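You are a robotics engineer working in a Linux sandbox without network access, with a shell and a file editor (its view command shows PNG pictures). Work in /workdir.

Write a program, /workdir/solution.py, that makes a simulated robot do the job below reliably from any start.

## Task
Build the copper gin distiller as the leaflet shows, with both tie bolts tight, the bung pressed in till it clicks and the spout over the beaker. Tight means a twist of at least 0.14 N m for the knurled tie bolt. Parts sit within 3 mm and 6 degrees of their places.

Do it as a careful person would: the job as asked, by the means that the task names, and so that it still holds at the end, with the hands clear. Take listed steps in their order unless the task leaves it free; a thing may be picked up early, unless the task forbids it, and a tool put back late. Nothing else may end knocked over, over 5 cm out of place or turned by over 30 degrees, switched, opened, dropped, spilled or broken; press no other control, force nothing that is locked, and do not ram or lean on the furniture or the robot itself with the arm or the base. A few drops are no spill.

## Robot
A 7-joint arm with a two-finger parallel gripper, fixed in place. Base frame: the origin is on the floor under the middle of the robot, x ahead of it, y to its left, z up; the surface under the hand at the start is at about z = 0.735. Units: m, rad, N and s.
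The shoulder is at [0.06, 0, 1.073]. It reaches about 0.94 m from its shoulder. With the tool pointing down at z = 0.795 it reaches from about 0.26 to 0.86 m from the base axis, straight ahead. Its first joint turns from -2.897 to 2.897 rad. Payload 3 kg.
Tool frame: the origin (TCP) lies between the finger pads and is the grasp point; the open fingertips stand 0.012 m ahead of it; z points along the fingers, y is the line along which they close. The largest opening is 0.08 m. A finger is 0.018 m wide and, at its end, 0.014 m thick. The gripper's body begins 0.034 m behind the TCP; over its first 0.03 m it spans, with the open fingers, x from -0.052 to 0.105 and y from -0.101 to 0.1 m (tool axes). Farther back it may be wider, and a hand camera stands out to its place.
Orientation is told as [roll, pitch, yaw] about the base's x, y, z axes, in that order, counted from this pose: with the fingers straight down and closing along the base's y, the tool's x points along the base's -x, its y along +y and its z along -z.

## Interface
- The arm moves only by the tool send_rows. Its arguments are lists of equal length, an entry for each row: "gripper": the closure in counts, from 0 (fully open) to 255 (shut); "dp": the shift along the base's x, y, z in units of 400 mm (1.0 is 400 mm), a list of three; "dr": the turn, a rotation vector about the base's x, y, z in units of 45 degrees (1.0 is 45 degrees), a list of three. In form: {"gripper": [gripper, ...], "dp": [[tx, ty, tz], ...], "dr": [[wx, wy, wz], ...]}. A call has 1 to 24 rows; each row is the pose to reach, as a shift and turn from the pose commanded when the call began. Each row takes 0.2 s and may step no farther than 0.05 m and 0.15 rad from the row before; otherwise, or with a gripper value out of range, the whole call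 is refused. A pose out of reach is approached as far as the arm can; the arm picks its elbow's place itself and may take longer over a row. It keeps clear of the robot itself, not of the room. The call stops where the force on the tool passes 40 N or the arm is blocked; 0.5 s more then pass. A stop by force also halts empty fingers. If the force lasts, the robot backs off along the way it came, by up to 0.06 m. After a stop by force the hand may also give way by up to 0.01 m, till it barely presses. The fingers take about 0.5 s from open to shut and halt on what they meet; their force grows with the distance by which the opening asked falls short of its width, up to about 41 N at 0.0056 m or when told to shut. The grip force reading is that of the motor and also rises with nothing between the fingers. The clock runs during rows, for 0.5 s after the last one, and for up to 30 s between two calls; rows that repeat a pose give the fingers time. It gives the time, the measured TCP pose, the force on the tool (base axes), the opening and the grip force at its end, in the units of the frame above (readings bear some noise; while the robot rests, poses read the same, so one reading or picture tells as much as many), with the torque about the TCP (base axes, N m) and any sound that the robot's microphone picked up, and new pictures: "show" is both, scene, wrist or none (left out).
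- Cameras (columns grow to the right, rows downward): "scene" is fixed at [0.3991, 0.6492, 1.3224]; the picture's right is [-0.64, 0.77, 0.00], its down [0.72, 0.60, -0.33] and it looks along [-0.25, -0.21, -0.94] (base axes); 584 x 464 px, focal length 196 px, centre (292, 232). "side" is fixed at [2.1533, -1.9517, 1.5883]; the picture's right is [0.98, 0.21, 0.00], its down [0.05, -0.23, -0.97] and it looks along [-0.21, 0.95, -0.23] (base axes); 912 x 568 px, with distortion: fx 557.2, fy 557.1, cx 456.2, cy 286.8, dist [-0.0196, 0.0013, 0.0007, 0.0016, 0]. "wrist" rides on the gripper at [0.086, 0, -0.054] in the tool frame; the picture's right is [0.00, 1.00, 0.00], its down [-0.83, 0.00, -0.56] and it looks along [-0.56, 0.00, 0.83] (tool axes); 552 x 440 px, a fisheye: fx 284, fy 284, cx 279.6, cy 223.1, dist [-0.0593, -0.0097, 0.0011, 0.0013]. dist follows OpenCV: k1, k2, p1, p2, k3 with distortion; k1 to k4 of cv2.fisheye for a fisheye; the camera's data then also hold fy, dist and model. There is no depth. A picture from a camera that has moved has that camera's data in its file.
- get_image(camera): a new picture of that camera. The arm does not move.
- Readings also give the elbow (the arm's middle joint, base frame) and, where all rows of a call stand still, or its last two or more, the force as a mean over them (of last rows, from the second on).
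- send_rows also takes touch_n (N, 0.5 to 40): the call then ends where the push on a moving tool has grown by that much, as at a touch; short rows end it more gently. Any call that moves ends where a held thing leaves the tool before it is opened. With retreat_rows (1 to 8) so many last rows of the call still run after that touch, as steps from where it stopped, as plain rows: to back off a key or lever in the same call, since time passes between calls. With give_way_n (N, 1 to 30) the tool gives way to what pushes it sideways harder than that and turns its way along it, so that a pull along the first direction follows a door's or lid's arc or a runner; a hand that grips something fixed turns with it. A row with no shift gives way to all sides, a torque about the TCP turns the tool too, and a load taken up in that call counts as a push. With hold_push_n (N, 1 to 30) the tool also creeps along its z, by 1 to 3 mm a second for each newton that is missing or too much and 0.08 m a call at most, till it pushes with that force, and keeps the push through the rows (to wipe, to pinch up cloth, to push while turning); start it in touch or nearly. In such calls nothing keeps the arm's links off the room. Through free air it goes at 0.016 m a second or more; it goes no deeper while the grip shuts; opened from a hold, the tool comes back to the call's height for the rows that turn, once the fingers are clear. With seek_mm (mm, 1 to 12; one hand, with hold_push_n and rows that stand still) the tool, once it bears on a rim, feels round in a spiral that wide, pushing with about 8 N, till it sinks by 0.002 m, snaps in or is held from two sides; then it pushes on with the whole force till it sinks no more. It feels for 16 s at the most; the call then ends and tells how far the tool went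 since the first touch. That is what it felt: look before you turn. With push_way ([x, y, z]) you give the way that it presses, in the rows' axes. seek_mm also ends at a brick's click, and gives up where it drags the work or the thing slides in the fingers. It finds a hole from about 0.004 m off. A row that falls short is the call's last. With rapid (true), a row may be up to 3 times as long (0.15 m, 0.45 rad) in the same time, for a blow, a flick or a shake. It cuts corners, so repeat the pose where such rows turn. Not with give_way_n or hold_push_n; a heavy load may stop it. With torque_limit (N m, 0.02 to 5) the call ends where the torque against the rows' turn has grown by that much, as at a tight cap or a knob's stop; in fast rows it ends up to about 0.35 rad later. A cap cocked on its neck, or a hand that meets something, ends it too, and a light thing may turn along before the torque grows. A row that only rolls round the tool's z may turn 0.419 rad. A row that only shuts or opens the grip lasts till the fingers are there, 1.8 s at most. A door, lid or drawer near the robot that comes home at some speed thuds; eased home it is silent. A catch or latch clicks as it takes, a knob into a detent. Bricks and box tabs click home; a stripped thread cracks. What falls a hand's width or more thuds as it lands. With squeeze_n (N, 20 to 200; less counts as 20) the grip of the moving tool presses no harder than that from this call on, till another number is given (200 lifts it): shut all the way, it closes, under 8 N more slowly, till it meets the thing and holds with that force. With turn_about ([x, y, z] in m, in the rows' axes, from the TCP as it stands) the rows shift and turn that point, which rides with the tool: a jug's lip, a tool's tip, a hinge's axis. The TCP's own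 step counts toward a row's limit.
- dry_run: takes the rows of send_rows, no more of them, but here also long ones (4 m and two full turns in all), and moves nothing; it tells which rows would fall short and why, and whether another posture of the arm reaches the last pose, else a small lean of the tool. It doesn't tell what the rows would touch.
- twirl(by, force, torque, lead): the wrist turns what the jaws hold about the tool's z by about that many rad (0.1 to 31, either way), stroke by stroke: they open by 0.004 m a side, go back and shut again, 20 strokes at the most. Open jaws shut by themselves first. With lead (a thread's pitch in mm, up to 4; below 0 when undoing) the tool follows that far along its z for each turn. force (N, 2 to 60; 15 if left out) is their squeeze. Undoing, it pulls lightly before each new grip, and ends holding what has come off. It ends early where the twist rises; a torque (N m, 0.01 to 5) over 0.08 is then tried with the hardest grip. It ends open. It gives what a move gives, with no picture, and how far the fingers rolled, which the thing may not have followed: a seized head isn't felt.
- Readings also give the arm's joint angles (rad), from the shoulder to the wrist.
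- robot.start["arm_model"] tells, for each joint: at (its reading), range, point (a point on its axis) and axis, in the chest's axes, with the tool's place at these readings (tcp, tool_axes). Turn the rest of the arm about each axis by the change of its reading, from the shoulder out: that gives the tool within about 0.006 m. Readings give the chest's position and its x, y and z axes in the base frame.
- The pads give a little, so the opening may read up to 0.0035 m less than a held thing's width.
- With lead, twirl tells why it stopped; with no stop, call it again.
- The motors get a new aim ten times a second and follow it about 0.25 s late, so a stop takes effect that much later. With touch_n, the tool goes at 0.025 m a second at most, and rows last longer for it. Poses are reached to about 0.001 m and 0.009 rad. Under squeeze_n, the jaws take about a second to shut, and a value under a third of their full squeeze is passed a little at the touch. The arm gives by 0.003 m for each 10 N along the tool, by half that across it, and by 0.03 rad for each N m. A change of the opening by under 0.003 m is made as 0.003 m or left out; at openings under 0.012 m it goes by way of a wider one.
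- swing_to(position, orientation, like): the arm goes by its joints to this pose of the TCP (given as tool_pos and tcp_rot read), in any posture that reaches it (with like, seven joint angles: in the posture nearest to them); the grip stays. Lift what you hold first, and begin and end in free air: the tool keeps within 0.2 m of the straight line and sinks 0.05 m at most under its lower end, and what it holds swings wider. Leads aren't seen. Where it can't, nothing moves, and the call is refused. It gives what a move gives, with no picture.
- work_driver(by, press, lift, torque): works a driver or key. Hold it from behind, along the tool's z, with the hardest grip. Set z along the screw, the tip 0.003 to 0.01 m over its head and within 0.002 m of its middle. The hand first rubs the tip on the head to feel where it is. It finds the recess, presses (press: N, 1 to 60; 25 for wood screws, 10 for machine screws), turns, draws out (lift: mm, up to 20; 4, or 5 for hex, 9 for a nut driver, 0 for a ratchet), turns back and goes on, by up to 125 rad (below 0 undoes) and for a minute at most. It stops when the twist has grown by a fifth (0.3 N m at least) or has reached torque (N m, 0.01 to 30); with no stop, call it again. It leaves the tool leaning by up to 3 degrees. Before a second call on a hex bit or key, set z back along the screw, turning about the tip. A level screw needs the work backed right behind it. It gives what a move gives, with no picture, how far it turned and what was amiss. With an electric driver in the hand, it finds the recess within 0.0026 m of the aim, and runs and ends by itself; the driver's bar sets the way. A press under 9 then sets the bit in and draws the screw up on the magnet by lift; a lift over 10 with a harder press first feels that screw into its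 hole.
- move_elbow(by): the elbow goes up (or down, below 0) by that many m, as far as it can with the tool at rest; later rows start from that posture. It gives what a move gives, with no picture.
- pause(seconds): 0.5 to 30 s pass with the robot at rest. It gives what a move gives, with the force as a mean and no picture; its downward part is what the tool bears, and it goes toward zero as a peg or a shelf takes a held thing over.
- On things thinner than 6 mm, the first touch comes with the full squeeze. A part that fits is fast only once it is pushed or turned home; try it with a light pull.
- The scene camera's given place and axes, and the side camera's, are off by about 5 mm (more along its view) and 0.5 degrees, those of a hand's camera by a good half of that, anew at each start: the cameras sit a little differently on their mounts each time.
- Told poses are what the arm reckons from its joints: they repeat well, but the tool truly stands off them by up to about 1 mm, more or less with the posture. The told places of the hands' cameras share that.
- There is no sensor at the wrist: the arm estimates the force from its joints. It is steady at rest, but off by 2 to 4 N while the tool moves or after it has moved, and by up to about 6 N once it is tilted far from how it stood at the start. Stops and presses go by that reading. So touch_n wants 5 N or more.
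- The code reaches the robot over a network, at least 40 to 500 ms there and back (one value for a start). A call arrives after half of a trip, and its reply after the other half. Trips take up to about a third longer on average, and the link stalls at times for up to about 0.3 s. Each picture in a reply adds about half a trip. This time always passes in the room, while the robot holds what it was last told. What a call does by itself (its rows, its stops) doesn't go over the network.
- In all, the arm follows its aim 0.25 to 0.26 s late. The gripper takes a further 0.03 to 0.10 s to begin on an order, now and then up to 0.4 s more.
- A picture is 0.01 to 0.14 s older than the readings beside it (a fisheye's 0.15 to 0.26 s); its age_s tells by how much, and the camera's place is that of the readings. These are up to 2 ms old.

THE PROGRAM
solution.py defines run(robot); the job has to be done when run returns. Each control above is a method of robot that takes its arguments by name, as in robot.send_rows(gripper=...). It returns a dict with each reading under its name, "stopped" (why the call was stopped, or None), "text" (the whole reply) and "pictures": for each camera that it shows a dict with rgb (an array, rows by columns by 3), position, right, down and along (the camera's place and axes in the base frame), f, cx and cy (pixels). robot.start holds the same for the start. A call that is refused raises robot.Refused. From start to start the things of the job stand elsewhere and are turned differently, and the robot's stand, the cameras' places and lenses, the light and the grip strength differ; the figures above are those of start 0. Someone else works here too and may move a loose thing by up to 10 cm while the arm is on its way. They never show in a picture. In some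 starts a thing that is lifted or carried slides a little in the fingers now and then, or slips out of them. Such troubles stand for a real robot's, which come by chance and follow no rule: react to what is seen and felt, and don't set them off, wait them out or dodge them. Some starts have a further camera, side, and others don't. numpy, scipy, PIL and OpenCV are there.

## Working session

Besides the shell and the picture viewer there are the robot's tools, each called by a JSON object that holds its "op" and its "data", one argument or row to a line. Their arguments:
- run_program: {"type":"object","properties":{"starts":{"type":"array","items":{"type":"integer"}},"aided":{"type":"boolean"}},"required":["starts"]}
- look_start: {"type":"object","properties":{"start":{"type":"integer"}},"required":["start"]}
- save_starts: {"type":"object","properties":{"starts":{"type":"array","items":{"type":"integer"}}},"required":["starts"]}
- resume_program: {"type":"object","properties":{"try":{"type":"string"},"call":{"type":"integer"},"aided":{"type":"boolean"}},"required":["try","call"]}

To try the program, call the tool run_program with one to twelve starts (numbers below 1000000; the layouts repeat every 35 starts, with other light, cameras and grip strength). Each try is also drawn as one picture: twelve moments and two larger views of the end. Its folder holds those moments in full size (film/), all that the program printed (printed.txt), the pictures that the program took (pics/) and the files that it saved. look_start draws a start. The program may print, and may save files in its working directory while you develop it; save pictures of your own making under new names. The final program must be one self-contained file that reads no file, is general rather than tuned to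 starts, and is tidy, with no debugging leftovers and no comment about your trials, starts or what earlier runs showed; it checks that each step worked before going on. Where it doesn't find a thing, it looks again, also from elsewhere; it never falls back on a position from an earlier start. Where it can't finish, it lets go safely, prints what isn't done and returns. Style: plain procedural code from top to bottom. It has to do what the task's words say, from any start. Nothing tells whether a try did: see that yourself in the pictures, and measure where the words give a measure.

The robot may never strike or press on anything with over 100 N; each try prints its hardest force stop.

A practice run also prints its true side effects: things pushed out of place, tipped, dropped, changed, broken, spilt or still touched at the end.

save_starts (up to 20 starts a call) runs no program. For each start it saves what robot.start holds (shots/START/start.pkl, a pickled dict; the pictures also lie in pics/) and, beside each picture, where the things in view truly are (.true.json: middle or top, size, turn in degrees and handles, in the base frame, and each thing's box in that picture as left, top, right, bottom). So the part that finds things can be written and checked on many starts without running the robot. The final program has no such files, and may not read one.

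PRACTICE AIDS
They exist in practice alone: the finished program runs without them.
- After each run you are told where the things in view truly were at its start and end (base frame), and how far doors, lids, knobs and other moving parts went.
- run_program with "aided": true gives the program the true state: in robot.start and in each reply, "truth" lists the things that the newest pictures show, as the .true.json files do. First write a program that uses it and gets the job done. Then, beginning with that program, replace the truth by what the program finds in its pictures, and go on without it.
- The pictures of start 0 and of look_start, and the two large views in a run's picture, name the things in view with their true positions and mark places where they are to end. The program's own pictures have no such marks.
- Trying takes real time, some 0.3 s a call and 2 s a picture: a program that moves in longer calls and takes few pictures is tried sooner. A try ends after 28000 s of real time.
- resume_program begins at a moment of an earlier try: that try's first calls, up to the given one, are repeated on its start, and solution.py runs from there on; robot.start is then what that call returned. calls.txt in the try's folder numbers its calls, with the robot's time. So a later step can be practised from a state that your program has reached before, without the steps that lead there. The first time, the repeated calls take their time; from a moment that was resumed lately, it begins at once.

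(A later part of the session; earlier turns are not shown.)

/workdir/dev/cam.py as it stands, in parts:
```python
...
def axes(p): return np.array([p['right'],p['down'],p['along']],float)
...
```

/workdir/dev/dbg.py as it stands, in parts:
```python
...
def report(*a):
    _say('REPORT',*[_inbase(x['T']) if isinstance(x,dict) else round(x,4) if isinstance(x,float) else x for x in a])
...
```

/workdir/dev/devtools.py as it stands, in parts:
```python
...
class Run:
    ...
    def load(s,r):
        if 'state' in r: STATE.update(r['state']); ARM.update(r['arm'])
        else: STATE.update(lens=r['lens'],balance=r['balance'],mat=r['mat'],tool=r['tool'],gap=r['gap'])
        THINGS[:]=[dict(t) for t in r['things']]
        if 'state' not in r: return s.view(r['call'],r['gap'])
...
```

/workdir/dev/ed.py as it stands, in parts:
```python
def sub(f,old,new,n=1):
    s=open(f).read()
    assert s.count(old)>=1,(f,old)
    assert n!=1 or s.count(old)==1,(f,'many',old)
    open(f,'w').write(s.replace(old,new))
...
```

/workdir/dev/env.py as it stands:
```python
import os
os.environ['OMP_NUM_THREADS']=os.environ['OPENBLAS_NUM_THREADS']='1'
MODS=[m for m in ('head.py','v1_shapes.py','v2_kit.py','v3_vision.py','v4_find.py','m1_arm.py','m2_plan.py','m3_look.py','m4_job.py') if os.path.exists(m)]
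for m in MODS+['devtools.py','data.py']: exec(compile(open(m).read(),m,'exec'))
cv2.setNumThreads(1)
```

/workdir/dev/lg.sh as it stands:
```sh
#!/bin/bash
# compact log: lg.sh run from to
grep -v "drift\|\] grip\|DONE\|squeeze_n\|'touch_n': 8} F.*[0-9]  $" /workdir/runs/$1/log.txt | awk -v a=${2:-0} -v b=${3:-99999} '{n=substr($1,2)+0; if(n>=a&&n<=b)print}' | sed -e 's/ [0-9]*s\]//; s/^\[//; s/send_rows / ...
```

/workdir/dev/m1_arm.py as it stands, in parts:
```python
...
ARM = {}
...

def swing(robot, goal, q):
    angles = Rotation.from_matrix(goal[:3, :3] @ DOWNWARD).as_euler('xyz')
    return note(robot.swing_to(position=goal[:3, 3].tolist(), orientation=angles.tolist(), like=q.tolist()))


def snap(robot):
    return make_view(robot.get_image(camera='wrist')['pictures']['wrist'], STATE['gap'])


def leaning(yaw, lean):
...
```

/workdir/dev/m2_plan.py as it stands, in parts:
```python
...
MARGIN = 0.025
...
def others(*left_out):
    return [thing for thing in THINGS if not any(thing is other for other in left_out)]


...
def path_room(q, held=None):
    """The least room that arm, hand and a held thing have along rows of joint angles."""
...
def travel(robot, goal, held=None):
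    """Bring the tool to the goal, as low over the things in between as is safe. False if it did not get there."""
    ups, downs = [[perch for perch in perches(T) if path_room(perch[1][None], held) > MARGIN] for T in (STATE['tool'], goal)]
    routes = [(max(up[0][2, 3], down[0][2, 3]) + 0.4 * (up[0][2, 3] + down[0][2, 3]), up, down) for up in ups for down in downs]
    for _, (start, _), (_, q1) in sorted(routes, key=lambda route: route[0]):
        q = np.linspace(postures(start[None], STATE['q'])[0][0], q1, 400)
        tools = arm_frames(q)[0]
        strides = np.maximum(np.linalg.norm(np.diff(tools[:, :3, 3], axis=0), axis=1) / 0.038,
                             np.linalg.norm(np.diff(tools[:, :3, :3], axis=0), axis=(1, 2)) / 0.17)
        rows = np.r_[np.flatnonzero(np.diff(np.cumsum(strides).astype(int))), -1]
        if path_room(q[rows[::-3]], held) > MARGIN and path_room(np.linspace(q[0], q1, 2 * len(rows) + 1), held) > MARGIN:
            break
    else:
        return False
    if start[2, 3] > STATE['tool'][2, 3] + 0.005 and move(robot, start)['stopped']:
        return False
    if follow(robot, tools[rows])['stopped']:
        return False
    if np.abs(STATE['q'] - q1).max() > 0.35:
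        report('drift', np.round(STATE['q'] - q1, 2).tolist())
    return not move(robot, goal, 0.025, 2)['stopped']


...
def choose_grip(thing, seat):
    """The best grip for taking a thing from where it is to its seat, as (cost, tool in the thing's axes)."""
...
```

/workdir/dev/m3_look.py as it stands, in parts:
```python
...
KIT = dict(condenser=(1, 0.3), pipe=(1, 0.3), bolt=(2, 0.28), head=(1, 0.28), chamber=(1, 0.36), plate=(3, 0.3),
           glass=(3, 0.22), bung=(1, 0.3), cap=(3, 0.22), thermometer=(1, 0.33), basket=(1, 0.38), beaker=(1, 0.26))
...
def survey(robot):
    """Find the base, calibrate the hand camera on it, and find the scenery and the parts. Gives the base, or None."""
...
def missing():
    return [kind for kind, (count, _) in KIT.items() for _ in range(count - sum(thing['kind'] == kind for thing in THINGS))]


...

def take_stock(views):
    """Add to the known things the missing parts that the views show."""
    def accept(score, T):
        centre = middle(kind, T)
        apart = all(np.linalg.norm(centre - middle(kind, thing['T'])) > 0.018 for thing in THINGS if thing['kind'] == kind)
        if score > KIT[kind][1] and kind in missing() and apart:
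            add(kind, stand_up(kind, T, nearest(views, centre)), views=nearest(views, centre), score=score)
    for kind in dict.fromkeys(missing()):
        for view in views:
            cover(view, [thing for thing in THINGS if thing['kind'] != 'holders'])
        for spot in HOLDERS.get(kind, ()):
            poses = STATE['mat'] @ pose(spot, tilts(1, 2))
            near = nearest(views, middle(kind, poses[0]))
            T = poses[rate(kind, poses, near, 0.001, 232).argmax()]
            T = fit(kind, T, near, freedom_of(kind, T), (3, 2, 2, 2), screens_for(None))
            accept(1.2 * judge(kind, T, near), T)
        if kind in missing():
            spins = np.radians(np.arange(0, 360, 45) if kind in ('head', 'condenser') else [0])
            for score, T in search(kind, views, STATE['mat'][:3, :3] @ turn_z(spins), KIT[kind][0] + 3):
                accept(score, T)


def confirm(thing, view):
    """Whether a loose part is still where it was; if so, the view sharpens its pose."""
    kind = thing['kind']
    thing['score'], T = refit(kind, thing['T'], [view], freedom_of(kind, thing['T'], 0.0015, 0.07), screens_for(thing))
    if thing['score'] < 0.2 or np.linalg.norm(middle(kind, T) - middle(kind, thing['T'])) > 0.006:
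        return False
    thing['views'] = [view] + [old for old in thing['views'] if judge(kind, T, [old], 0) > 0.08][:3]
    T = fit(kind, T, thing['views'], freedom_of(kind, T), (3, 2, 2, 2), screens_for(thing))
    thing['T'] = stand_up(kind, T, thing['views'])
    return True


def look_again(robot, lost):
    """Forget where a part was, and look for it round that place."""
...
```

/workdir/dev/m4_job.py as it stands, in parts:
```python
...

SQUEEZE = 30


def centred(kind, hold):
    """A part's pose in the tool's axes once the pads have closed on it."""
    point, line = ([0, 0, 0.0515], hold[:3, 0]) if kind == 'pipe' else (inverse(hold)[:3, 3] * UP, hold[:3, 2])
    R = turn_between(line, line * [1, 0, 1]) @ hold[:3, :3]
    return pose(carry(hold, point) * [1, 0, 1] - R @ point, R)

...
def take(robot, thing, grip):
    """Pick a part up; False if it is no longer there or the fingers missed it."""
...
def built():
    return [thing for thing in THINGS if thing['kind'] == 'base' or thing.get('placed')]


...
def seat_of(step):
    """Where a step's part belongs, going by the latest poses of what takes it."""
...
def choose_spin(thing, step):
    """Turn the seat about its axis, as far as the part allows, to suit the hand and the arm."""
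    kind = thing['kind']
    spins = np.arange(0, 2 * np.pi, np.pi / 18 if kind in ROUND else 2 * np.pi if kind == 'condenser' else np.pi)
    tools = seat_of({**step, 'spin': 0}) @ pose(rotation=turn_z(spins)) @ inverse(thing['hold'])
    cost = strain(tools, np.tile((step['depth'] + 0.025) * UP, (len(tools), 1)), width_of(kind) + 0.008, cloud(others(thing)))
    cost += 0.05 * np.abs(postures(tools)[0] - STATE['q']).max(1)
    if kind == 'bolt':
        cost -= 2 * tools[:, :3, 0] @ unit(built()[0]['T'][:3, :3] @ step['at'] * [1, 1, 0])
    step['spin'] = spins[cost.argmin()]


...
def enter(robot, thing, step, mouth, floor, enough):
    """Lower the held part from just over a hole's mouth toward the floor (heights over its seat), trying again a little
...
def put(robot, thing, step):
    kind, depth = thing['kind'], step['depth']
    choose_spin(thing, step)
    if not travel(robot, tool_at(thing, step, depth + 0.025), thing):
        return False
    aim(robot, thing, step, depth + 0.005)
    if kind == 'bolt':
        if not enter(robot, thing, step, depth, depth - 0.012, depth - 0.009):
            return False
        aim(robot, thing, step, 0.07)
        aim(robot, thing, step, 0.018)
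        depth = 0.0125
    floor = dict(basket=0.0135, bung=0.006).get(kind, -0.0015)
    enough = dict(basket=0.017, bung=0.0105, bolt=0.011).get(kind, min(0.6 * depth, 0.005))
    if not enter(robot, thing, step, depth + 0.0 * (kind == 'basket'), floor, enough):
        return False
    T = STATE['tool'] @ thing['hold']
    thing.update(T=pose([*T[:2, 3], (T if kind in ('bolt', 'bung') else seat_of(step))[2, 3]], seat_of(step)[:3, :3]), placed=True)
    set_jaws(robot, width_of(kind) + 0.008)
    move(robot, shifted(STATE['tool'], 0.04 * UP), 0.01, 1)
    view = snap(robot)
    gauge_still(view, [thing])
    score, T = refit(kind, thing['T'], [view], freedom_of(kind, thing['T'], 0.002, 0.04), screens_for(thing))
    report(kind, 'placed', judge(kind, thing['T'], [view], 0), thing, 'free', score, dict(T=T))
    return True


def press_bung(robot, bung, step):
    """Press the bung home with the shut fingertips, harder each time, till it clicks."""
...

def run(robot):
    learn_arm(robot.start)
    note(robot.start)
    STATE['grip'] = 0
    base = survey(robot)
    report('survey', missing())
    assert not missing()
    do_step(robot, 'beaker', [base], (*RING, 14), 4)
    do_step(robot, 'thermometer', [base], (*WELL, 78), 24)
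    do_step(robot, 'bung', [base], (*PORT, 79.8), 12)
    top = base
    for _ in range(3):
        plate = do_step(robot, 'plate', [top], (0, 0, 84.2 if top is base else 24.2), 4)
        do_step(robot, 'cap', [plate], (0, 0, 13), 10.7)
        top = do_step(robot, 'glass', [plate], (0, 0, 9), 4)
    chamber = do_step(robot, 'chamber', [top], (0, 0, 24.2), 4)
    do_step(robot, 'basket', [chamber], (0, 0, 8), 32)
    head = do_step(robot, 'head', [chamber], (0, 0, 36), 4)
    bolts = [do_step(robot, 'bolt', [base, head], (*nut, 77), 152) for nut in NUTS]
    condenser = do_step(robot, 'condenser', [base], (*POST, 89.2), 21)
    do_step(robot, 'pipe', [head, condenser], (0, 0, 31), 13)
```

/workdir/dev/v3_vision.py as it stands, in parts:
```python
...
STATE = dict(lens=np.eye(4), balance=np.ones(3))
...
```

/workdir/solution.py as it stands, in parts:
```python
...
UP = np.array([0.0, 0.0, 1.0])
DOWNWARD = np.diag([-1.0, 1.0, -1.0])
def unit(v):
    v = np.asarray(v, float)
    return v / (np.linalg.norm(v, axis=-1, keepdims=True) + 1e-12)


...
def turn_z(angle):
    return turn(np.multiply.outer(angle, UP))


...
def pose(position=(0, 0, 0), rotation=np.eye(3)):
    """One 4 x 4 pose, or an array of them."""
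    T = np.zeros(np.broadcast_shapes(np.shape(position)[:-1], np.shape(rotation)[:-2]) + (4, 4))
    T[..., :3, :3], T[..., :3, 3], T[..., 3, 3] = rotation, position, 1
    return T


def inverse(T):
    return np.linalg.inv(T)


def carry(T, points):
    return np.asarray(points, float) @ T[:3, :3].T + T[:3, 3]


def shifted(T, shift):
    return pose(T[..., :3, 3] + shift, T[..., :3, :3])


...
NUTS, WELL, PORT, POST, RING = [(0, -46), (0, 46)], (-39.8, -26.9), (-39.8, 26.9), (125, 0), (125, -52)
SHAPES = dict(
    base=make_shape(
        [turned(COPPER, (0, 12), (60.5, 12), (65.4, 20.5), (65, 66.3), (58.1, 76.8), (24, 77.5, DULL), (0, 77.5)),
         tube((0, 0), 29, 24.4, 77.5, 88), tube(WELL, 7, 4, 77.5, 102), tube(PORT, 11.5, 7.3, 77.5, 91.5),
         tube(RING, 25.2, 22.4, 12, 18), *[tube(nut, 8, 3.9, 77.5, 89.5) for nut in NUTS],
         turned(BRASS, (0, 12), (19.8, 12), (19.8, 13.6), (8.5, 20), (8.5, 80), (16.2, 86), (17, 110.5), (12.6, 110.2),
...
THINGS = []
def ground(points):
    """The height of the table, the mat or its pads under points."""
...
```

```bash
cd /workdir/dev && for s in 0 3 5; do echo "== $s"; ./lg.sh 012_start$s 0 9999 190 | grep -v "still d\|{'touch_n': 8} F[^a-z]*gap [0-9. ]*$" | grep -i "short\|placed\|bung\|False\|File\|force\|travel\|basket\|stock" | cut -c1-170 | tail -42; done
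```

```text
== 0
54 stock 45s condenser 0.52 [542.8,-3.6,-9.0] tilt 0.0; pipe 0.60 [305.3,-125.1,-0.5] tilt 0.0; bolt 0.56 [400.2,50.1,-0.9] tilt 1.2; bolt 0.47 [460.0,49.9,-0.8] tilt 1.1
71 beaker short 0.0006
74 beaker placed 0.6472 [125.0,-52.3,14.0] tilt 0.0 free 0.6717 [125.1,-52.2,14.2] tilt 0.0
94 thermometer short 0.0006
97 thermometer placed 0.6842 [-40.3,-26.7,78.0] tilt 0.0 free 0.7491 [-41.3,-25.6,78.1] tilt 2.6
102 confirm bung True 0.88 d [-0.7,-0.2,0.4] [191.8,-238.2,0.6] tilt 0.0
105 confirm bung True 0.83 d [-0.2,0.2,-0.1] [191.5,-238.1,0.5] tilt 0.0
112 hold bung 0.62 d [-0.0,-0.0,-0.3] rot [0.0,1.0,0.0]
114 hold bung 0.65 d [0.1,-0.1,0.0] rot [0.0,0.1,0.0]
116 bung short 0.0074
119 bung placed 0.7298 [-39.8,26.8,87.2] tilt 0.0 free 0.7638 [-39.9,26.7,87.1] tilt 0.6
125 bung 0.0008 snap
144 plate short 0.0002
147 plate placed 0.608 [0.2,0.1,84.3] tilt 0.0 free 0.6447 [0.2,0.1,84.5] tilt 0.2
165 cap short -0.0008
168 cap placed 0.4301 [1.0,-0.4,97.3] tilt 0.0 free 0.6647 [0.9,-1.1,96.9] tilt 0.6
185 glass short 0.0009
188 glass placed 0.6693 [0.5,0.8,93.4] tilt 0.0 free 0.707 [0.2,0.8,94.0] tilt 0.2
207 plate short 0.0001
210 plate placed 0.6272 [0.2,1.4,117.7] tilt 0.0 free 0.6513 [0.2,1.4,117.7] tilt 0.1
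226 cap short 0.0001
229 cap placed 0.7001 [0.2,2.3,130.7] tilt 0.0 free 0.7332 [0.0,2.5,130.5] tilt 0.3
246 glass short 0.0004
249 glass placed 0.6323 [-0.4,1.4,126.8] tilt 0.0 free 0.6645 [-0.2,1.1,127.0] tilt 0.4
267 plate short -0.0006
270 plate placed 0.5776 [0.4,0.6,150.9] tilt 0.0 free 0.602 [0.4,0.6,150.5] tilt 0.2
278 {} F [0.4,-0.8,-0.1] gap 0.0329 {'out of reach,approached as far as the arm can': 'row 7 (row 7: the arm is stretched; short by 0.002 m and 0.07 rad)'} 
288 cap short 0.0006
291 cap placed 0.6405 [0.0,0.9,163.7] tilt 0.0 free 0.67 [-0.1,0.7,163.6] tilt 0.2
308 glass short -0.0001
311 glass placed 0.6949 [-0.1,0.7,159.5] tilt 0.0 free 0.7135 [0.1,0.8,159.1] tilt 0.2
325 stock 0s chamber 0.64 [258.4,-51.4,-0.8] tilt 0.0; MISSING []
343 chamber short -0.0004
346 chamber placed 0.6684 [-0.0,-0.2,183.6] tilt 0.0 free 0.7068 [-0.0,0.0,183.2] tilt 0.2
350 {} F [0.3,1.0,4.5] gap 0.0554 stopped in row 6: the force on the tool passed its limit at 50 N (the readings are from after the stop)
350 travel False 0.3s
350 File "solution.py",line 1190,in run do_step(robot,'basket',[chamber],(0,0,8),32) File "solution.py",line 1166,in do_step if take(robot,thing,grip): File "solution.py"
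== 3
53 stock 44s condenser 0.48 [478.5,-137.1,0.1] tilt 0.3; pipe 0.63 [304.9,-125.1,-0.4] tilt 0.0; bolt 0.51 [400.2,50.1,-0.6] tilt 1.1; bolt 0.48 [460.0,49.9,-0.4] tilt 1.
71 beaker short -0.0002
74 beaker placed 0.6249 [125.0,-52.4,14.0] tilt 0.0 free 0.6496 [124.9,-52.4,13.9] tilt 0.1
95 thermometer short -0.0017
98 thermometer placed 0.8232 [-39.8,-26.9,78.0] tilt 0.0 free 0.8574 [-39.7,-27.1,77.8] tilt 0.4
102 confirm bung True 0.79 d [-0.7,0.2,0.4] [-103.1,-225.8,-0.1] tilt 0.0
105 confirm bung True 0.82 d [-0.1,0.2,-0.5] [-103.3,-225.9,-0.5] tilt 0.0
112 hold bung 0.74 d [-0.2,0.1,-0.5] rot [-0.0,0.5,-0.0]
114 hold bung 0.73 d [0.3,0.0,-0.1] rot [0.0,-0.3,0.0]
116 bung short 0.0083
119 bung placed 0.7002 [-39.8,27.7,88.1] tilt 0.0 free 0.7972 [-39.8,27.4,87.6] tilt 2.4
125 bung 0.0047 None
127 bung 0.0 snap
145 plate short 0.0008
148 plate placed 0.5457 [-0.0,0.7,84.3] tilt 0.0 free 0.5778 [-0.2,0.6,84.9] tilt 0.5
167 cap short -0.0001
170 cap placed 0.5181 [-0.4,0.2,97.4] tilt 0.0 free 0.5451 [-0.4,0.2,97.6] tilt 0.5
187 glass short 0.0007
190 glass placed 0.665 [0.5,0.3,93.5] tilt 0.0 free 0.7535 [0.3,0.2,94.3] tilt 0.2
211 plate short -0.0003
214 plate placed 0.5445 [0.1,-0.3,117.7] tilt 0.0 free 0.5795 [0.2,0.1,117.8] tilt 0.0
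233 cap short -0.0006
236 cap placed 0.5751 [0.1,-0.2,130.6] tilt 0.0 free 0.6015 [0.3,-0.2,130.4] tilt 0.4
254 glass short -0.0005
257 glass placed 0.6441 [-0.3,-0.2,126.5] tilt 0.0 free 0.6705 [-0.4,-0.3,126.5] tilt 0.3
275 plate short -0.0001
278 plate placed 0.6256 [-0.3,0.1,150.6] tilt 0.0 free 0.6527 [-0.1,0.4,150.0] tilt 0.2
297 cap short -0.0003
300 cap placed 0.5917 [0.2,0.9,163.5] tilt 0.0 free 0.65 [0.3,1.4,165.1] tilt 3.4
317 glass short -0.0001
320 glass placed 0.6112 [-0.2,0.2,159.6] tilt 0.0 free 0.6388 [0.0,-0.1,159.8] tilt 0.2
338 chamber short -0.0001
341 chamber placed 0.5986 [-0.4,0.1,183.7] tilt 0.0 free 0.6882 [-0.2,0.3,183.0] tilt 0.2
346 confirm basket True 0.63 d [-0.4,0.6,0.3] [30.5,-149.1,0.2] tilt 0.0
356 stock 0s basket 0.53 [31.1,-148.8,-0.3] tilt 0.0; MISSING []
360 {} F [-0.4,2.0,1.9] gap 0.0546 stopped in row 5: the force on the tool passed its limit at 45 N (the readings are from after the stop)
360 travel False 0.3s
360 File "solution.py",line 1190,in run do_step(robot,'basket',[chamber],(0,0,8),32) File "solution.py",line 1166,in do_step if take(robot,thing,grip): File "solution.py"
== 5
55 stock 44s condenser 0.44 [393.0,-216.8,-0.0] tilt 0.0; pipe 0.60 [305.0,-124.7,-0.7] tilt 0.0; bolt 0.52 [400.3,50.2,-1.0] tilt 1.3; bolt 0.47 [460.0,49.9,-0.8] tilt 1
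73 beaker short 0.0004
76 beaker placed 0.6508 [124.2,-51.8,14.0] tilt 0.0 free 0.6955 [123.6,-51.3,13.8] tilt 0.5
96 thermometer short 0.0119
100 thermometer short -0.001
103 thermometer placed 0.5257 [-39.7,-26.5,78.0] tilt 0.0 free 0.5637 [-39.6,-26.6,77.3] tilt 2.8
107 confirm bung True 0.91 d [-0.5,-0.4,0.2] [30.0,-232.9,-0.5] tilt 0.0
110 confirm bung True 0.83 d [-0.0,0.0,-0.0] [30.0,-232.8,-0.5] tilt 0.0
116 hold bung 0.69 d [-0.0,0.1,0.2] rot [-0.0,0.6,-0.0]
118 hold bung 0.67 d [-0.6,0.6,0.9] rot [0.5,-0.4,0.3]
120 bung short 0.0073
123 bung placed 0.81 [-39.7,27.3,87.1] tilt 0.0 free 0.834 [-39.7,27.1,87.6] tilt 0.2
129 bung -0.0001 snap
147 plate short 0.0005
150 plate placed 0.3682 [0.2,-0.0,84.2] tilt 0.0 free 0.3815 [0.3,0.0,84.1] tilt 0.2
168 cap short 0.0002
171 cap placed 0.6305 [0.2,0.5,97.2] tilt 0.0 free 0.6514 [0.2,0.6,97.3] tilt 0.3
190 glass short 0.0005
193 glass placed 0.7465 [0.9,0.1,93.4] tilt 0.0 free 0.7924 [0.8,0.2,93.6] tilt 0.3
212 plate short -0.0003
215 plate placed 0.6155 [0.4,-0.0,117.6] tilt 0.0 free 0.6747 [0.7,0.2,117.7] tilt 0.2
231 cap short 0.0003
234 cap placed 0.569 [1.0,0.2,130.6] tilt 0.0 free 0.5935 [1.2,0.3,130.5] tilt 0.2
251 glass short 0.0002
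254 glass placed 0.6968 [0.5,1.0,126.6] tilt 0.0 free 0.7313 [0.5,1.1,126.5] tilt 0.3
273 plate short -0.0004
276 plate placed 0.6234 [1.1,-0.3,150.6] tilt 0.0 free 0.657 [1.1,0.1,150.2] tilt 0.1
294 cap short 0.001
297 cap placed 0.6421 [0.4,-0.4,163.6] tilt 0.0 free 0.6691 [0.2,-0.2,163.4] tilt 0.2
314 glass short -0.0006
317 glass placed 0.5956 [0.0,-0.2,159.4] tilt 0.0 free 0.6321 [0.1,-0.6,159.5] tilt 0.4
335 chamber short 0.0002
338 chamber placed 0.7354 [-0.4,0.3,183.7] tilt 0.0 free 0.7636 [-0.5,0.4,183.7] tilt 0.2
343 {} F [-1.3,0.2,0.6] gap 0.0547 {'out of reach,approached as far as the arm can': 'row 3 (row 3: the arm is stretched; short by 0.022 m and 0.0 rad)'} 
343 travel False 0.3s
343 File "solution.py",line 1190,in run do_step(robot,'basket',[chamber],(0,0,8),32) File "solution.py",line 1166,in do_step if take(robot,thing,grip): File "solution.py"
```

```bash
cd /workdir/dev && for s in 0 3 5; do echo "== $s"; grep -v "still d\|hold " ../runs/012_start$s/log.txt | tail -22 | head -20| cut -c1-210; tail -6 ../runs/012_start$s/calls.txt | cut -c1-200; done; grep drift ../runs/012_start0/log.txt | cut -c1-100
```

```text
== 0
[311 560s] grip chamber 0.0 lean -0 0.8s
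[314 569s] REPORT drift [-0.35, 0.01, 0.36, 0.0, -0.11, 0.0, 0.07]
[316 571s] confirm chamber True 0.81 d [-0.6, 0.4, 0.6] [240.4, 13.3, -0.3] tilt 0.0
[318 574s]    send_rows {'touch_n': 8} F [1.1, 0.3, 0.5] M [-0.14, -0.06, -0.05] gap 0.0686  stopped in row 4: the force on the tool changed by as much as was asked
[325 586s] stock 0s chamber 0.64 [258.4, -51.4, -0.8] tilt 0.0; MISSING []
[325 586s] grip chamber 0.1 lean -10 0.8s
[329 592s] confirm chamber True 0.8 d [-0.3, 0.1, 0.1] [258.2, -51.5, -0.7] tilt 0.0
[331 596s]    send_rows {'touch_n': 8} F [1.0, -0.2, 1.5] M [0.12, -0.03, -0.12] gap 0.0686  
[332 596s] confirm chamber True 0.82 d [-0.0, 0.0, 0.4] [258.1, -51.6, -0.4] tilt 0.0
[334 601s]    send_rows {'squeeze_n': 30} F [1.0, 0.0, 0.1] M [0.05, 0.03, -0.05] gap 0.0575  
[337 607s] REPORT drift [-0.4, 0.01, 0.42, -0.0, -0.06, 0.0, 0.04]
[340 611s]    send_rows {'touch_n': 8} F [0.3, -0.8, -1.2] M [-0.04, -0.05, -0.13] gap 0.0575  
[342 613s]    send_rows {'touch_n': 8} F [0.0, -0.3, 0.8] M [-0.13, -0.15, 0.03] gap 0.0575  
[343 615s]    send_rows {'touch_n': 6} F [0.7, 1.3, 0.8] M [-0.28, 0.08, -0.13] gap 0.0575  stopped in row 6: the force on the tool changed by as much as was asked
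[343 615s] REPORT chamber short -0.0004
[346 618s] REPORT chamber placed 0.6684 [-0.0, -0.2, 183.6] tilt 0.0 free 0.7068 [-0.0, 0.0, 183.2] tilt 0.2
[346 618s] DONE chamber
[346 618s] grip basket inf lean -60 0.1s
[350 627s]    send_rows {} F [0.3, 1.0, 4.5] M [-0.43, -0.07, 0.05] gap 0.0554  stopped in row 6: the force on the tool passed its limit at 50 N (the readings are from after the stop)
[350 627s] travel False 0.3s
345 617.9 s send_rows
346 618.2 s get_image
347 619.9 s send_rows
348 621.2 s send_rows
349 625.5 s send_rows
350 627.4 s send_rows
== 3
[320 532s] grip chamber 0.0 lean -0 0.8s
[325 540s] confirm chamber True 0.8 d [0.1, 0.5, 0.2] [268.8, 116.7, -8.5] tilt 0.0
[327 544s]    send_rows {'touch_n': 8} F [-0.4, 0.2, 0.8] M [-0.06, -0.04, 0.14] gap 0.0689  
[328 544s] confirm chamber True 0.83 d [-0.2, 0.1, -0.1] [268.7, 116.6, -8.5] tilt 0.0
[329 547s]    send_rows {'squeeze_n': 30} F [1.7, 2.4, 1.0] M [-0.27, 0.31, 0.07] gap 0.0574  
[335 557s]    send_rows {'touch_n': 8} F [0.1, 1.2, 0.1] M [0.13, 0.07, 0.14] gap 0.0574  
[337 558s]    send_rows {'touch_n': 8} F [0.7, 2.1, 0.4] M [-0.08, 0.02, 0.21] gap 0.0574  
[338 560s]    send_rows {'touch_n': 6} F [1.3, 2.5, 3.0] M [-0.18, -0.07, 0.03] gap 0.0574  
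[338 560s] REPORT chamber short -0.0001
[341 563s] REPORT chamber placed 0.5986 [-0.4, 0.1, 183.7] tilt 0.0 free 0.6882 [-0.2, 0.3, 183.0] tilt 0.2
[341 563s] DONE chamber
[341 563s] grip basket inf lean -60 0.2s
[344 570s] REPORT drift [0.39, -0.03, -0.37, 0.01, -0.08, -0.11, 0.05]
[346 572s] confirm basket True 0.63 d [-0.4, 0.6, 0.3] [30.5, -149.1, 0.2] tilt 0.0
[348 575s]    send_rows {'touch_n': 8} F [0.6, 1.1, 0.2] M [-0.01, 0.17, 0.08] gap 0.0546  stopped in row 2: the force on the tool changed by as much as was asked
[356 589s] stock 0s basket 0.53 [31.1, -148.8, -0.3] tilt 0.0; MISSING []
[356 589s] grip basket inf lean -60 0.2s
[359 598s] REPORT drift [0.42, 0.01, -0.42, 0.0, 0.03, 0.04, -0.01]
[360 600s]    send_rows {} F [-0.4, 2.0, 1.9] M [-0.11, -0.08, 0.04] gap 0.0546  stopped in row 5: the force on the tool passed its limit at 45 N (the readings are from after the stop)
[360 600s] travel False 0.3s
355 589.4 s send_rows
356 589.6 s get_image
357 591.2 s send_rows
358 594.9 s send_rows
359 598.5 s send_rows
360 600.0 s send_rows
== 5
[311 547s]    send_rows {'touch_n': 8} F [-0.7, -0.5, -1.5] M [0.07, 0.03, 0.07] gap 0.0544  
[313 549s]    send_rows {'touch_n': 8} F [-1.1, 0.8, 0.0] M [-0.06, -0.1, 0.0] gap 0.0544  
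[314 551s]    send_rows {'touch_n': 6} F [-1.3, 1.3, 0.7] M [-0.11, -0.11, 0.02] gap 0.0544  
[314 551s] REPORT glass short -0.0006
[317 554s] REPORT glass placed 0.5956 [0.0, -0.2, 159.4] tilt 0.0 free 0.6321 [0.1, -0.6, 159.5] tilt 0.4
[317 554s] DONE glass
[317 554s] grip chamber 0.0 lean -0 0.8s
[322 563s] confirm chamber True 0.82 d [-0.0, -0.1, 0.3] [234.8, 34.9, 0.2] tilt 0.0
[324 567s]    send_rows {'touch_n': 8} F [-1.4, -0.7, -0.8] M [0.08, -0.18, 0.04] gap 0.0693  
[325 567s] confirm chamber True 0.76 d [-0.2, -0.1, -0.2] [234.7, 34.7, -0.1] tilt 0.0
[326 570s]    send_rows {'squeeze_n': 30} F [-0.4, 0.0, -1.1] M [-0.05, -0.06, -0.02] gap 0.056  
[332 580s]    send_rows {'touch_n': 8} F [0.1, 0.5, -2.1] M [0.02, -0.09, 0.08] gap 0.056  
[334 582s]    send_rows {'touch_n': 8} F [-0.7, -0.5, -2.0] M [0.23, -0.03, 0.05] gap 0.056  
[335 584s]    send_rows {'touch_n': 6} F [-0.6, -0.1, 2.7] M [0.06, 0.02, 0.08] gap 0.056  
[335 584s] REPORT chamber short 0.0002
[338 587s] REPORT chamber placed 0.7354 [-0.4, 0.3, 183.7] tilt 0.0 free 0.7636 [-0.5, 0.4, 183.7] tilt 0.2
[338 587s] DONE chamber
[338 587s] grip basket inf lean -60 0.1s
[343 598s]    send_rows {} F [-1.3, 0.2, 0.6] M [-0.08, -0.42, -0.23] gap 0.0547 {'out of reach, approached as far as the arm can': 'row 3 (row 3: the arm is stretched; short by 0.022 m and 0.0 rad)'} 
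[343 598s] travel False 0.3s
338 587.2 s get_image
339 589.0 s send_rows
340 590.4 s send_rows
341 593.5 s send_rows
342 596.6 s send_rows
343 598.0 s send_rows
[10 27s] REPORT drift [-0.6, -0.0, 0.61, 0.0, 0.03, -0.0, -0.02]
[13 32s] REPORT drift [-0.61, 0.02, 0.62, 0.0, -0.11, -0.0, 0.08]
[16 38s] REPORT drift [-0.27, 0.02, 0.36, 0.0, -0.16, 0.01, 0.11]
[19 42s] REPORT drift [-0.4, 0.0, 0.41, -0.0, -0.0, -0.01, 0.0]
[40 76s] REPORT drift [-0.35, 0.03, 0.4, -0.0, -0.12, 0.01, 0.09]
[43 80s] REPORT drift [-0.52, -0.02, 0.51, -0.0, 0.08, 0.01, -0.06]
[46 84s] REPORT drift [-0.41, 0.06, 0.51, 0.0, -0.23, -0.01, 0.15]
[49 88s] REPORT drift [-0.61, 0.04, 0.64, 0.01, -0.14, -0.01, 0.1]
[52 93s] REPORT drift [-0.18, 0.08, 0.48, -0.06, -0.39, 0.03, 0.12]
[56 130s] REPORT drift [-0.47, 0.01, 0.46, -0.0, -0.07, 0.02, 0.05]
[78 168s] REPORT drift [-0.44, 0.01, 0.43, -0.0, -0.09, -0.0, 0.07]
[88 186s] REPORT drift [-0.82, 0.1, 0.82, -0.01, -0.34, 0.03, 0.24]
[100 207s] REPORT drift [-0.48, -0.01, 0.5, -0.0, 0.09, 0.0, -0.06]
[110 222s] REPORT drift [-0.54, 0.07, 0.56, 0.0, -0.33, -0.0, 0.22]
[122 239s] REPORT drift [-0.54, 0.06, 0.55, -0.01, -0.31, 0.03, 0.21]
[129 259s] REPORT drift [-1.13, 0.52, 1.16, -0.09, -1.12, 0.41, 0.71]
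[138 274s] REPORT drift [-1.3, 0.46, 1.4, -0.05, -0.69, 0.18, 0.47]
[150 296s] REPORT drift [-0.79, 0.12, 0.76, -0.02, -0.49, 0.06, 0.34]
[159 310s] REPORT drift [-0.53, 0.03, 0.53, -0.0, -0.19, 0.01, 0.14]
[170 328s] REPORT drift [-0.46, 0.11, 0.6, -0.03, -0.54, 0.09, 0.28]
[201 377s] REPORT drift [-0.44, 0.02, 0.45, 0.0, -0.12, -0.01, 0.09]
[212 397s] REPORT drift [-0.48, 0.11, 0.59, -0.03, -0.58, 0.11, 0.31]
[220 410s] REPORT drift [-0.75, 0.05, 0.76, -0.01, -0.2, 0.01, 0.15]
[231 429s] REPORT drift [-0.69, 0.11, 0.71, -0.02, -0.44, 0.05, 0.29]
[240 444s] REPORT drift [-0.54, 0.02, 0.55, 0.0, -0.14, -0.0, 0.1]
[252 462s] REPORT drift [-0.74, -0.03, 0.8, -0.0, 0.21, 0.01, -0.14]
[261 478s] REPORT drift [-0.5, 0.05, 0.54, -0.0, -0.17, -0.01, 0.13]
[272 496s] REPORT drift [-0.33, 0.1, 0.62, -0.04, -0.61, 0.12, 0.21]
[282 513s] REPORT drift [-0.74, 0.09, 0.78, 0.0, -0.25, -0.02, 0.18]
[293 533s] REPORT drift [-0.77, 0.02, 0.77, -0.0, -0.08, 0.0, 0.05]
[302 549s] REPORT drift [-0.37, 0.01, 0.38, -0.0, -0.06, 0.01, 0.04]
[314 569s] REPORT drift [-0.35, 0.01, 0.36, 0.0, -0.11, 0.0, 0.07]
[337 607s] REPORT drift [-0.4, 0.01, 0.42, -0.0, -0.06, 0.0, 0.04]
```

View /workdir/runs/012_start0/film.png

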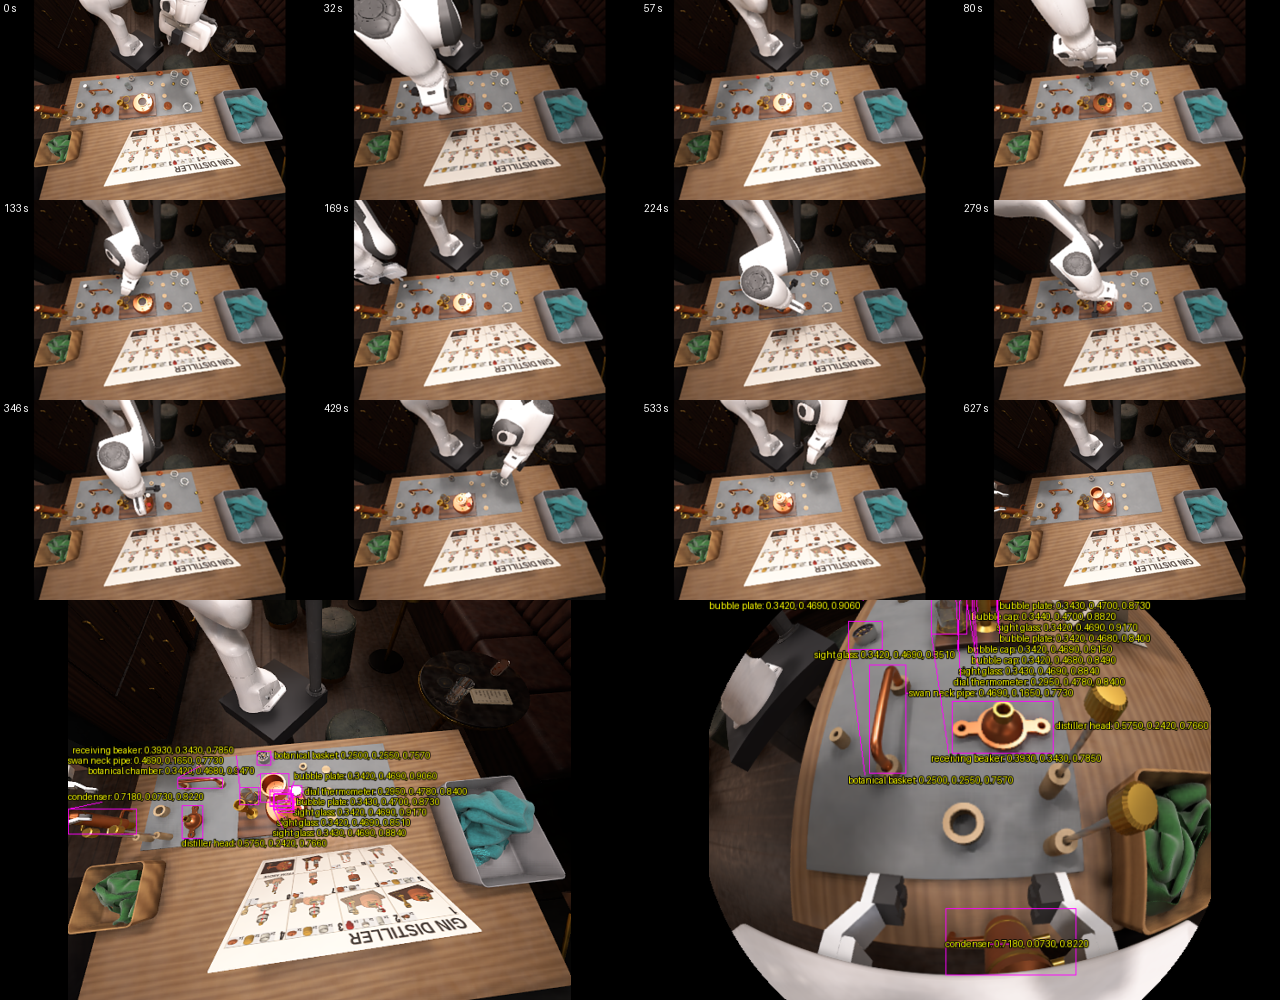

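```bash
cd /workdir/dev && for s in 0 3 5; do grep -m1 stock ../runs/012_start$s/log.txt | tr ';' '\n' | grep -i "basket\|beaker\|chamber\|therm\|head"; done; cat data.py t_search.py
```

```text
 head 0.49 [324.8, 5.0, 0.2] tilt 0.0
 chamber 0.58 [240.8, 13.2, -0.2] tilt 0.0
 thermometer 0.66 [411.1, -176.7, -0.3] tilt 0.0
 basket 0.57 [438.4, -43.6, -5.3] tilt 12.4
 beaker 0.44 [105.4, -144.7, 0.3] tilt 0.0
 head 0.52 [392.9, -19.1, 0.3] tilt 0.0
 chamber 0.59 [268.9, 116.8, -8.9] tilt 0.0
 thermometer 0.68 [543.9, -5.2, -9.0] tilt 0.0
 basket 0.56 [30.8, -148.6, 0.7] tilt 0.0
 beaker 0.49 [199.2, -133.3, 0.3] tilt 0.0
 head 0.48 [528.6, 30.1, -9.2] tilt 0.0
 chamber 0.61 [234.7, 35.1, -0.1] tilt 0.0
 thermometer 0.70 [404.3, -67.5, -0.3] tilt 0.0
 basket 0.56 [437.9, -43.2, -5.8] tilt 11.3
 beaker 0.38 [196.6, -257.3, -4.1] tilt 14.0
NAME={'bubble plate':'plate','bubble cap':'cap','sight glass':'glass','botanical chamber':'chamber','botanical basket':'basket','distiller head':'head','condenser':'condenser','swan neck pipe':'pipe','dial thermometer':'thermometer','receiving beaker':'beaker','knurled tie bolt':'bolt','filler bung':'bung'}
def dataset(s,run='008'):
    d=pickle.load(open(f'../runs/{run}_start{s}/data.pkl','rb'))
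    fs=sorted(glob.glob(f'../runs/{run}_start{s}/pics/*_wrist.png'))[1:]
    V={'over':[],'calib':[],'survey':[]}
    for f,(tag,p,q) in zip(fs,d['views']):
        v=loadview(f); assert np.allclose(v['told'][:3,3],p['position'],atol=1e-3); V[tag].append(v)
    d.update(V); tr={}
    for t in d['truth']:
        t['kind']=NAME[t['name']]
        if not any(u['kind']==t['kind'] and np.linalg.norm(np.subtract(u['centre'],t['centre']))<0.01 for u in tr.values()): tr[len(tr)]=t
    d['truth']=list(tr.values())
    return d
def truepose(t):
    T=pose([*t['centre'][:2],t['foot_top_z'][0]],turn_z(np.radians(t['yaw'])))
    if t['kind']=='condenser': T=T@pose([0,0.0116,0])
    return T
exec(open('env.py').read())
import sys
NEEDED = dict(condenser=1, pipe=1, bolt=2, head=1, chamber=1, plate=3, glass=3, bung=1, cap=3, thermometer=1, basket=1, beaker=1)
for s in map(int,sys.argv[1:]):
    d=dataset(s); L,B,r=pickle.load(open(f'cal_{s}.pkl','rb')); STATE.update(lens=L,base=B,balance=np.ones(3))
    V=d['calib']+d['survey']; balance_white(V)
    known=[dict(kind='base',T=B),dict(kind='holders',T=B),dict(kind='leaflet',T=r['leaflet'])]
    out={}; line=f'{s} '
    for kind,n in NEEDED.items():
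        for v in V: cover(v,known)
        t0=time.time()
        rot=B[:3,:3]@turn_z(np.radians(np.arange(0,180 if kind=='head' else 360,45))) if kind in('head','condenser') else B[None,:3,:3]
        c=search(kind,V,rot,n+3); out[kind]=c
        txt=''; got=[]
        for sc,T in c:
            m=middle(kind,T)
            if any(np.linalg.norm(m[:2]-middle(kind,U)[:2])<0.018 for U in got): continue
            got.append(T)
            ds=[np.linalg.norm(m[:2]-t['centre'][:2]) for t in d['truth'] if t['kind']==kind]
            if len(got)<=n: known.append(dict(kind=kind,T=T,score=sc))
            if len(got)<=n+1: txt+=('/' if len(got)==n+1 else ' ')+f'{sc*100:.0f}'+('' if not ds else f'[{min(ds)*1000:.0f}]' if 0.004<min(ds)<0.02 else '' if (min(ds)<0.02)==(len(got)<=n) else '!')
        line+=' '+kind[:4]+txt
    print(line,flush=True)
    pickle.dump(known,open(f'cand_{s}.pkl','wb'))
```

```bash
cd /workdir/dev && cat > e1.py <<'EOF'
from ed import *
put('v3_vision.py','hidden','''
def inside(shape, points):
    """Which points, given in the shape's axes, lie within its turned bodies."""
    points, out = (1000 * points).astype(np.float32), np.zeros(points.shape[:-1], bool)
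    for x, y, low, grid in shape['solids']:
        r = (np.hypot(points[..., 0] - x, points[..., 1] - y) * 4).astype(int)
        z = ((points[..., 2] - low) * 4 + 1).astype(int)
        out |= grid[np.clip(z, 0, len(grid) - 1), np.minimum(r, grid.shape[1] - 1)]
    return out


def hidden(shape, points, eye):
    """Which points the shape hides from the eye; both are given in the shape's axes."""
    steps = np.cumsum(0.001 + 0.0002 * np.arange(32))
    return inside(shape, points[:, None] + unit(eye - points)[:, None] * steps[:, None]).any(1)
''')
sub('m3_look.py','''def take_stock(views):''','''def clashes(kind, T):
    """Whether a part at this pose would have to be within the ground or another thing."""
    points, size = carry(T, SHAPES[kind]['hull']), len(SHAPES[kind]['hull'])
    shared = np.mean(points[:, 2] < ground(points) - 0.003)
    for other in THINGS:
        between = inverse(other['T']) @ T
        shared += inside(SHAPES[other['kind']], carry(between, SHAPES[kind]['hull'])).mean()
        shared += inside(SHAPES[kind], carry(inverse(between), SHAPES[other['kind']]['hull'])).sum() / size
    return shared > 0.12


def take_stock(views):''')
sub('m3_look.py',"and kind in missing() and apart:","and kind in missing() and apart and not clashes(kind, T):")
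sub('m3_look.py',"thing['score'] < 0.2 or","thing['score'] < 0.3 or")
sub('m2_plan.py',"""    if np.abs(STATE['q'] - q1).max() > 0.35:
        report('drift', np.round(STATE['q'] - q1, 2).tolist())
""","""    if not held and np.abs(STATE['q'] - q1).max() > 0.7 and path_room(np.linspace(STATE['q'], q1, 9)) > MARGIN:
        report('drift', np.round(STATE['q'] - q1, 2).tolist())
        swing(robot, STATE['tool'], q1)
        report('drift after', np.round(STATE['q'] - q1, 2).tolist())
""")
put('m1_arm.py','swing','''
def swing(robot, goal, q):
    """Go by the joints to a pose, in the posture nearest to q; False if the robot refuses."""
    angles = Rotation.from_matrix(goal[:3, :3] @ DOWNWARD).as_euler('xyz')
    try:
        return not note(robot.swing_to(position=goal[:3, 3].tolist(), orientation=angles.tolist(), like=q.tolist()))['stopped']
    except robot.Refused:
        return False
''')
f='m4_job.py'
sub(f,"tools = seat_of({**step, 'spin': 0}) @ pose(rotation=turn_z(spins)) @ inverse(thing['hold'])","tools = seat_of({**step, 'spin': 0}) @ pose(step['proud'] * UP, turn_z(spins)) @ inverse(thing['hold'])")
sub(f,"""        depth = 0.0125
    floor = dict(basket=0.0135, bung=0.006).get(kind, -0.0015)
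    enough = dict(basket=0.017, bung=0.0105, bolt=0.011).get(kind, min(0.6 * depth, 0.005))
    if not enter(robot, thing, step, depth + 0.0 * (kind == 'basket'), floor, enough):
        return False
""","""        depth = 0.0125
    if not enter(robot, thing, step, depth, proud - 0.0015, proud + min(0.6 * (depth - proud), 0.005)):
        return False
    THINGS[:] = others(thing) + [thing]
""")
sub(f,"kind, depth = thing['kind'], step['depth']","kind, depth, proud = thing['kind'], step['depth'], step['proud']")
put(f,'do_step','''
def do_step(robot, kind, on, at, depth, proud=0):
    supports = [[thing for thing in built() if thing['kind'] == name][-1] for name in on.split()]
    step = dict(kind=kind, on=supports, at=np.array(at) / 1000, depth=depth / 1000, proud=proud / 1000, spin=0)
    for _ in range(4):
        seat = shifted(seat_of(step), step['proud'] * UP)
        options = [(choose_grip(thing, seat), thing) for thing in THINGS if thing['kind'] == kind and not thing.get('placed')]
        (cost, grip), thing = min(options, key=lambda option: option[0][0])
        assert np.isfinite(cost)
        if take(robot, thing, grip):
            if put(robot, thing, step) and (kind != 'bung' or press_bung(robot, thing, step)):
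                return thing
            raise RuntimeError('put ' + kind)
        look_again(robot, thing)
    raise RuntimeError('take ' + kind)
''')
put(f,'run','''
def run(robot):
    learn_arm(robot.start)
    note(robot.start)
    STATE['grip'] = 0
    if not THINGS:
        survey(robot)
    report('survey', missing())
    assert not missing()
    for step in STEPS[len(built()) - 1:]:
        do_step(robot, *step)
''')
sub(f,"SQUEEZE = 30\n","""SQUEEZE = 30
TIER = [('cap', 'plate', (0, 0, 13), 10.7), ('glass', 'plate', (0, 0, 9), 4)]
STEPS = [('beaker', 'base', (*RING, 14), 4), ('thermometer', 'base', (*WELL, 78), 24), ('bung', 'base', (*PORT, 79.8), 12, 7),
         ('plate', 'base', (0, 0, 84.2), 4), *TIER, ('plate', 'glass', (0, 0, 24.1), 4), *TIER, ('plate', 'glass', (0, 0, 24.1), 4), *TIER,
         ('chamber', 'glass', (0, 0, 24.1), 4), ('basket', 'chamber', (0, 0, 8), 32, 14), ('head', 'chamber', (0, 0, 36), 4),
         *[('bolt', 'base head', (*nut, 77), 152, 6) for nut in NUTS],
         ('condenser', 'base', (*POST, 89.2), 21), ('pipe', 'head condenser', (0, 0, 31), 13)]
""")
EOF
python e1.py && cat > mkres.py <<'EOF'
"""mkres.py RUN CALL [extra files]: build solution.py that resumes with the state saved at that call"""
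import sys,pickle,base64,zlib,subprocess
import numpy as np
rec=pickle.load(open(f'../runs/{sys.argv[1]}/rec.pkl','rb'))['rec']
r=[r for r in rec if r['tag']=='state' and r['call']==int(sys.argv[2])][-1]
things=[{**t,'views':[]} for t in r['things']]
things=[t for t in things if not t.get('placed')]+sorted([t for t in things if t.get('placed')],key=lambda t:t['T'][2,3])
exec(sys.argv[3] if len(sys.argv)>3 and not sys.argv[3].endswith('.py') else '')
blob=base64.b64encode(zlib.compress(pickle.dumps((things,r['state'],r['arm'])))).decode()
open('res.py','w').write(f'''import base64 as _b,zlib as _z
_t,_s,_a=_pk.loads(_z.decompress(_b.b64decode("{blob}")))
THINGS[:]=_t; STATE.update(_s); ARM.update(_a); _N[0]={sys.argv[2]}; _g=STATE['grip']
def learn_arm(start): pass
_n=note
def note(r):
    if 'tcp_rot' in r: return _n(r)
    return r
''')
subprocess.run(['python','build.py','dbg.py','res.py']+[a for a in sys.argv[3:] if a.endswith('.py')])
EOF
cat > tmp.py <<'EOF'
exec(open('env.py').read())
for s in (0,3,5):
    R=Run(f'012_start{s}'); R.load(R.rec[0]); all_=list(THINGS); out=[]
    for t in all_:
        if t['kind'] in KIT:
            THINGS[:]=[u for u in all_ if u is not t]
            if clashes(t['kind'],t['T']): out.append(t['kind'])
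    print(s,out)
EOF
python tmp.py; python mkres.py 012_start3 341
```

```text
0 ['basket']
3 ['plate']
5 ['basket']
1275 lines
```

{"op": "resume_program", "data": {
  "try": "012_start3",
  "call": 341,
  "aided": true
}}

```text
start 3: the program ran to its end; ended at 824 s after 160 calls; force stops 0; side effects: none; picture: runs/013_start3/film.png
truly, at the start (base frame, m): bubble plate middle [0.608, 0.385, 0.763], turned -90.0 degrees; bubble cap middle [0.521, 0.457, 0.752], turned -35.0 degrees; sight glass middle [0.556, 0.638, 0.756], turned -122.0 degrees; bubble plate middle [0.518, 0.385, 0.763], turned -90.0 degrees; bubble cap middle [0.591, 0.566, 0.752], turned -149.0 degrees; sight glass middle [0.52, 0.525, 0.758], turned -176.0 degrees; bubble plate middle [0.318, 0.526, 0.753], turned 37.0 degrees; bubble cap middle [0.428, 0.465, 0.752], turned -90.0 degrees; sight glass middle [0.428, 0.545, 0.758], turned -90.0 degrees; botanical chamber middle [0.69, -0.029, 0.755], turned 97.0 degrees; botanical basket middle [0.424, 0.209, 0.757], turned -10.0 degrees; distiller head middle [0.554, -0.153, 0.766], turned -169.0 degrees; condenser middle [0.43, -0.228, 0.831], turned -150.0 degrees; swan neck pipe middle [0.448, -0.065, 0.773], turned -90.0 degrees; dial thermometer middle [0.568, -0.304, 0.753], turned 60.0 degrees; receiving beaker middle [0.44, 0.041, 0.771], turned -84.0 degrees
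truly, at the end (base frame, m): bubble plate middle [0.573, 0.24, 0.873], turned -104.0 degrees; bubble cap middle [0.573, 0.241, 0.849], turned -35.0 degrees; sight glass middle [0.573, 0.241, 0.917], turned -171.0 degrees; bubble plate middle [0.573, 0.24, 0.84], turned -128.0 degrees; bubble cap middle [0.574, 0.24, 0.915], turned -129.0 degrees; sight glass middle [0.573, 0.24, 0.851], turned 104.0 degrees; bubble plate middle [0.573, 0.24, 0.906], turned 6.0 degrees; bubble cap middle [0.573, 0.24, 0.882], turned -140.0 degrees; sight glass middle [0.573, 0.24, 0.884], turned -100.0 degrees; botanical chamber middle [0.573, 0.24, 0.947], turned 107.0 degrees; botanical basket middle [0.574, 0.24, 0.947], turned -13.0 degrees; distiller head middle [0.573, 0.239, 0.985], turned 90.0 degrees; condenser middle [0.561, 0.115, 0.92], turned -89.0 degrees; swan neck pipe middle [0.573, 0.177, 1.022], turned -90.0 degrees; dial thermometer middle [0.547, 0.28, 0.84], turned 177.0 degrees; receiving beaker middle [0.522, 0.115, 0.785], turned 26.0 degrees
```

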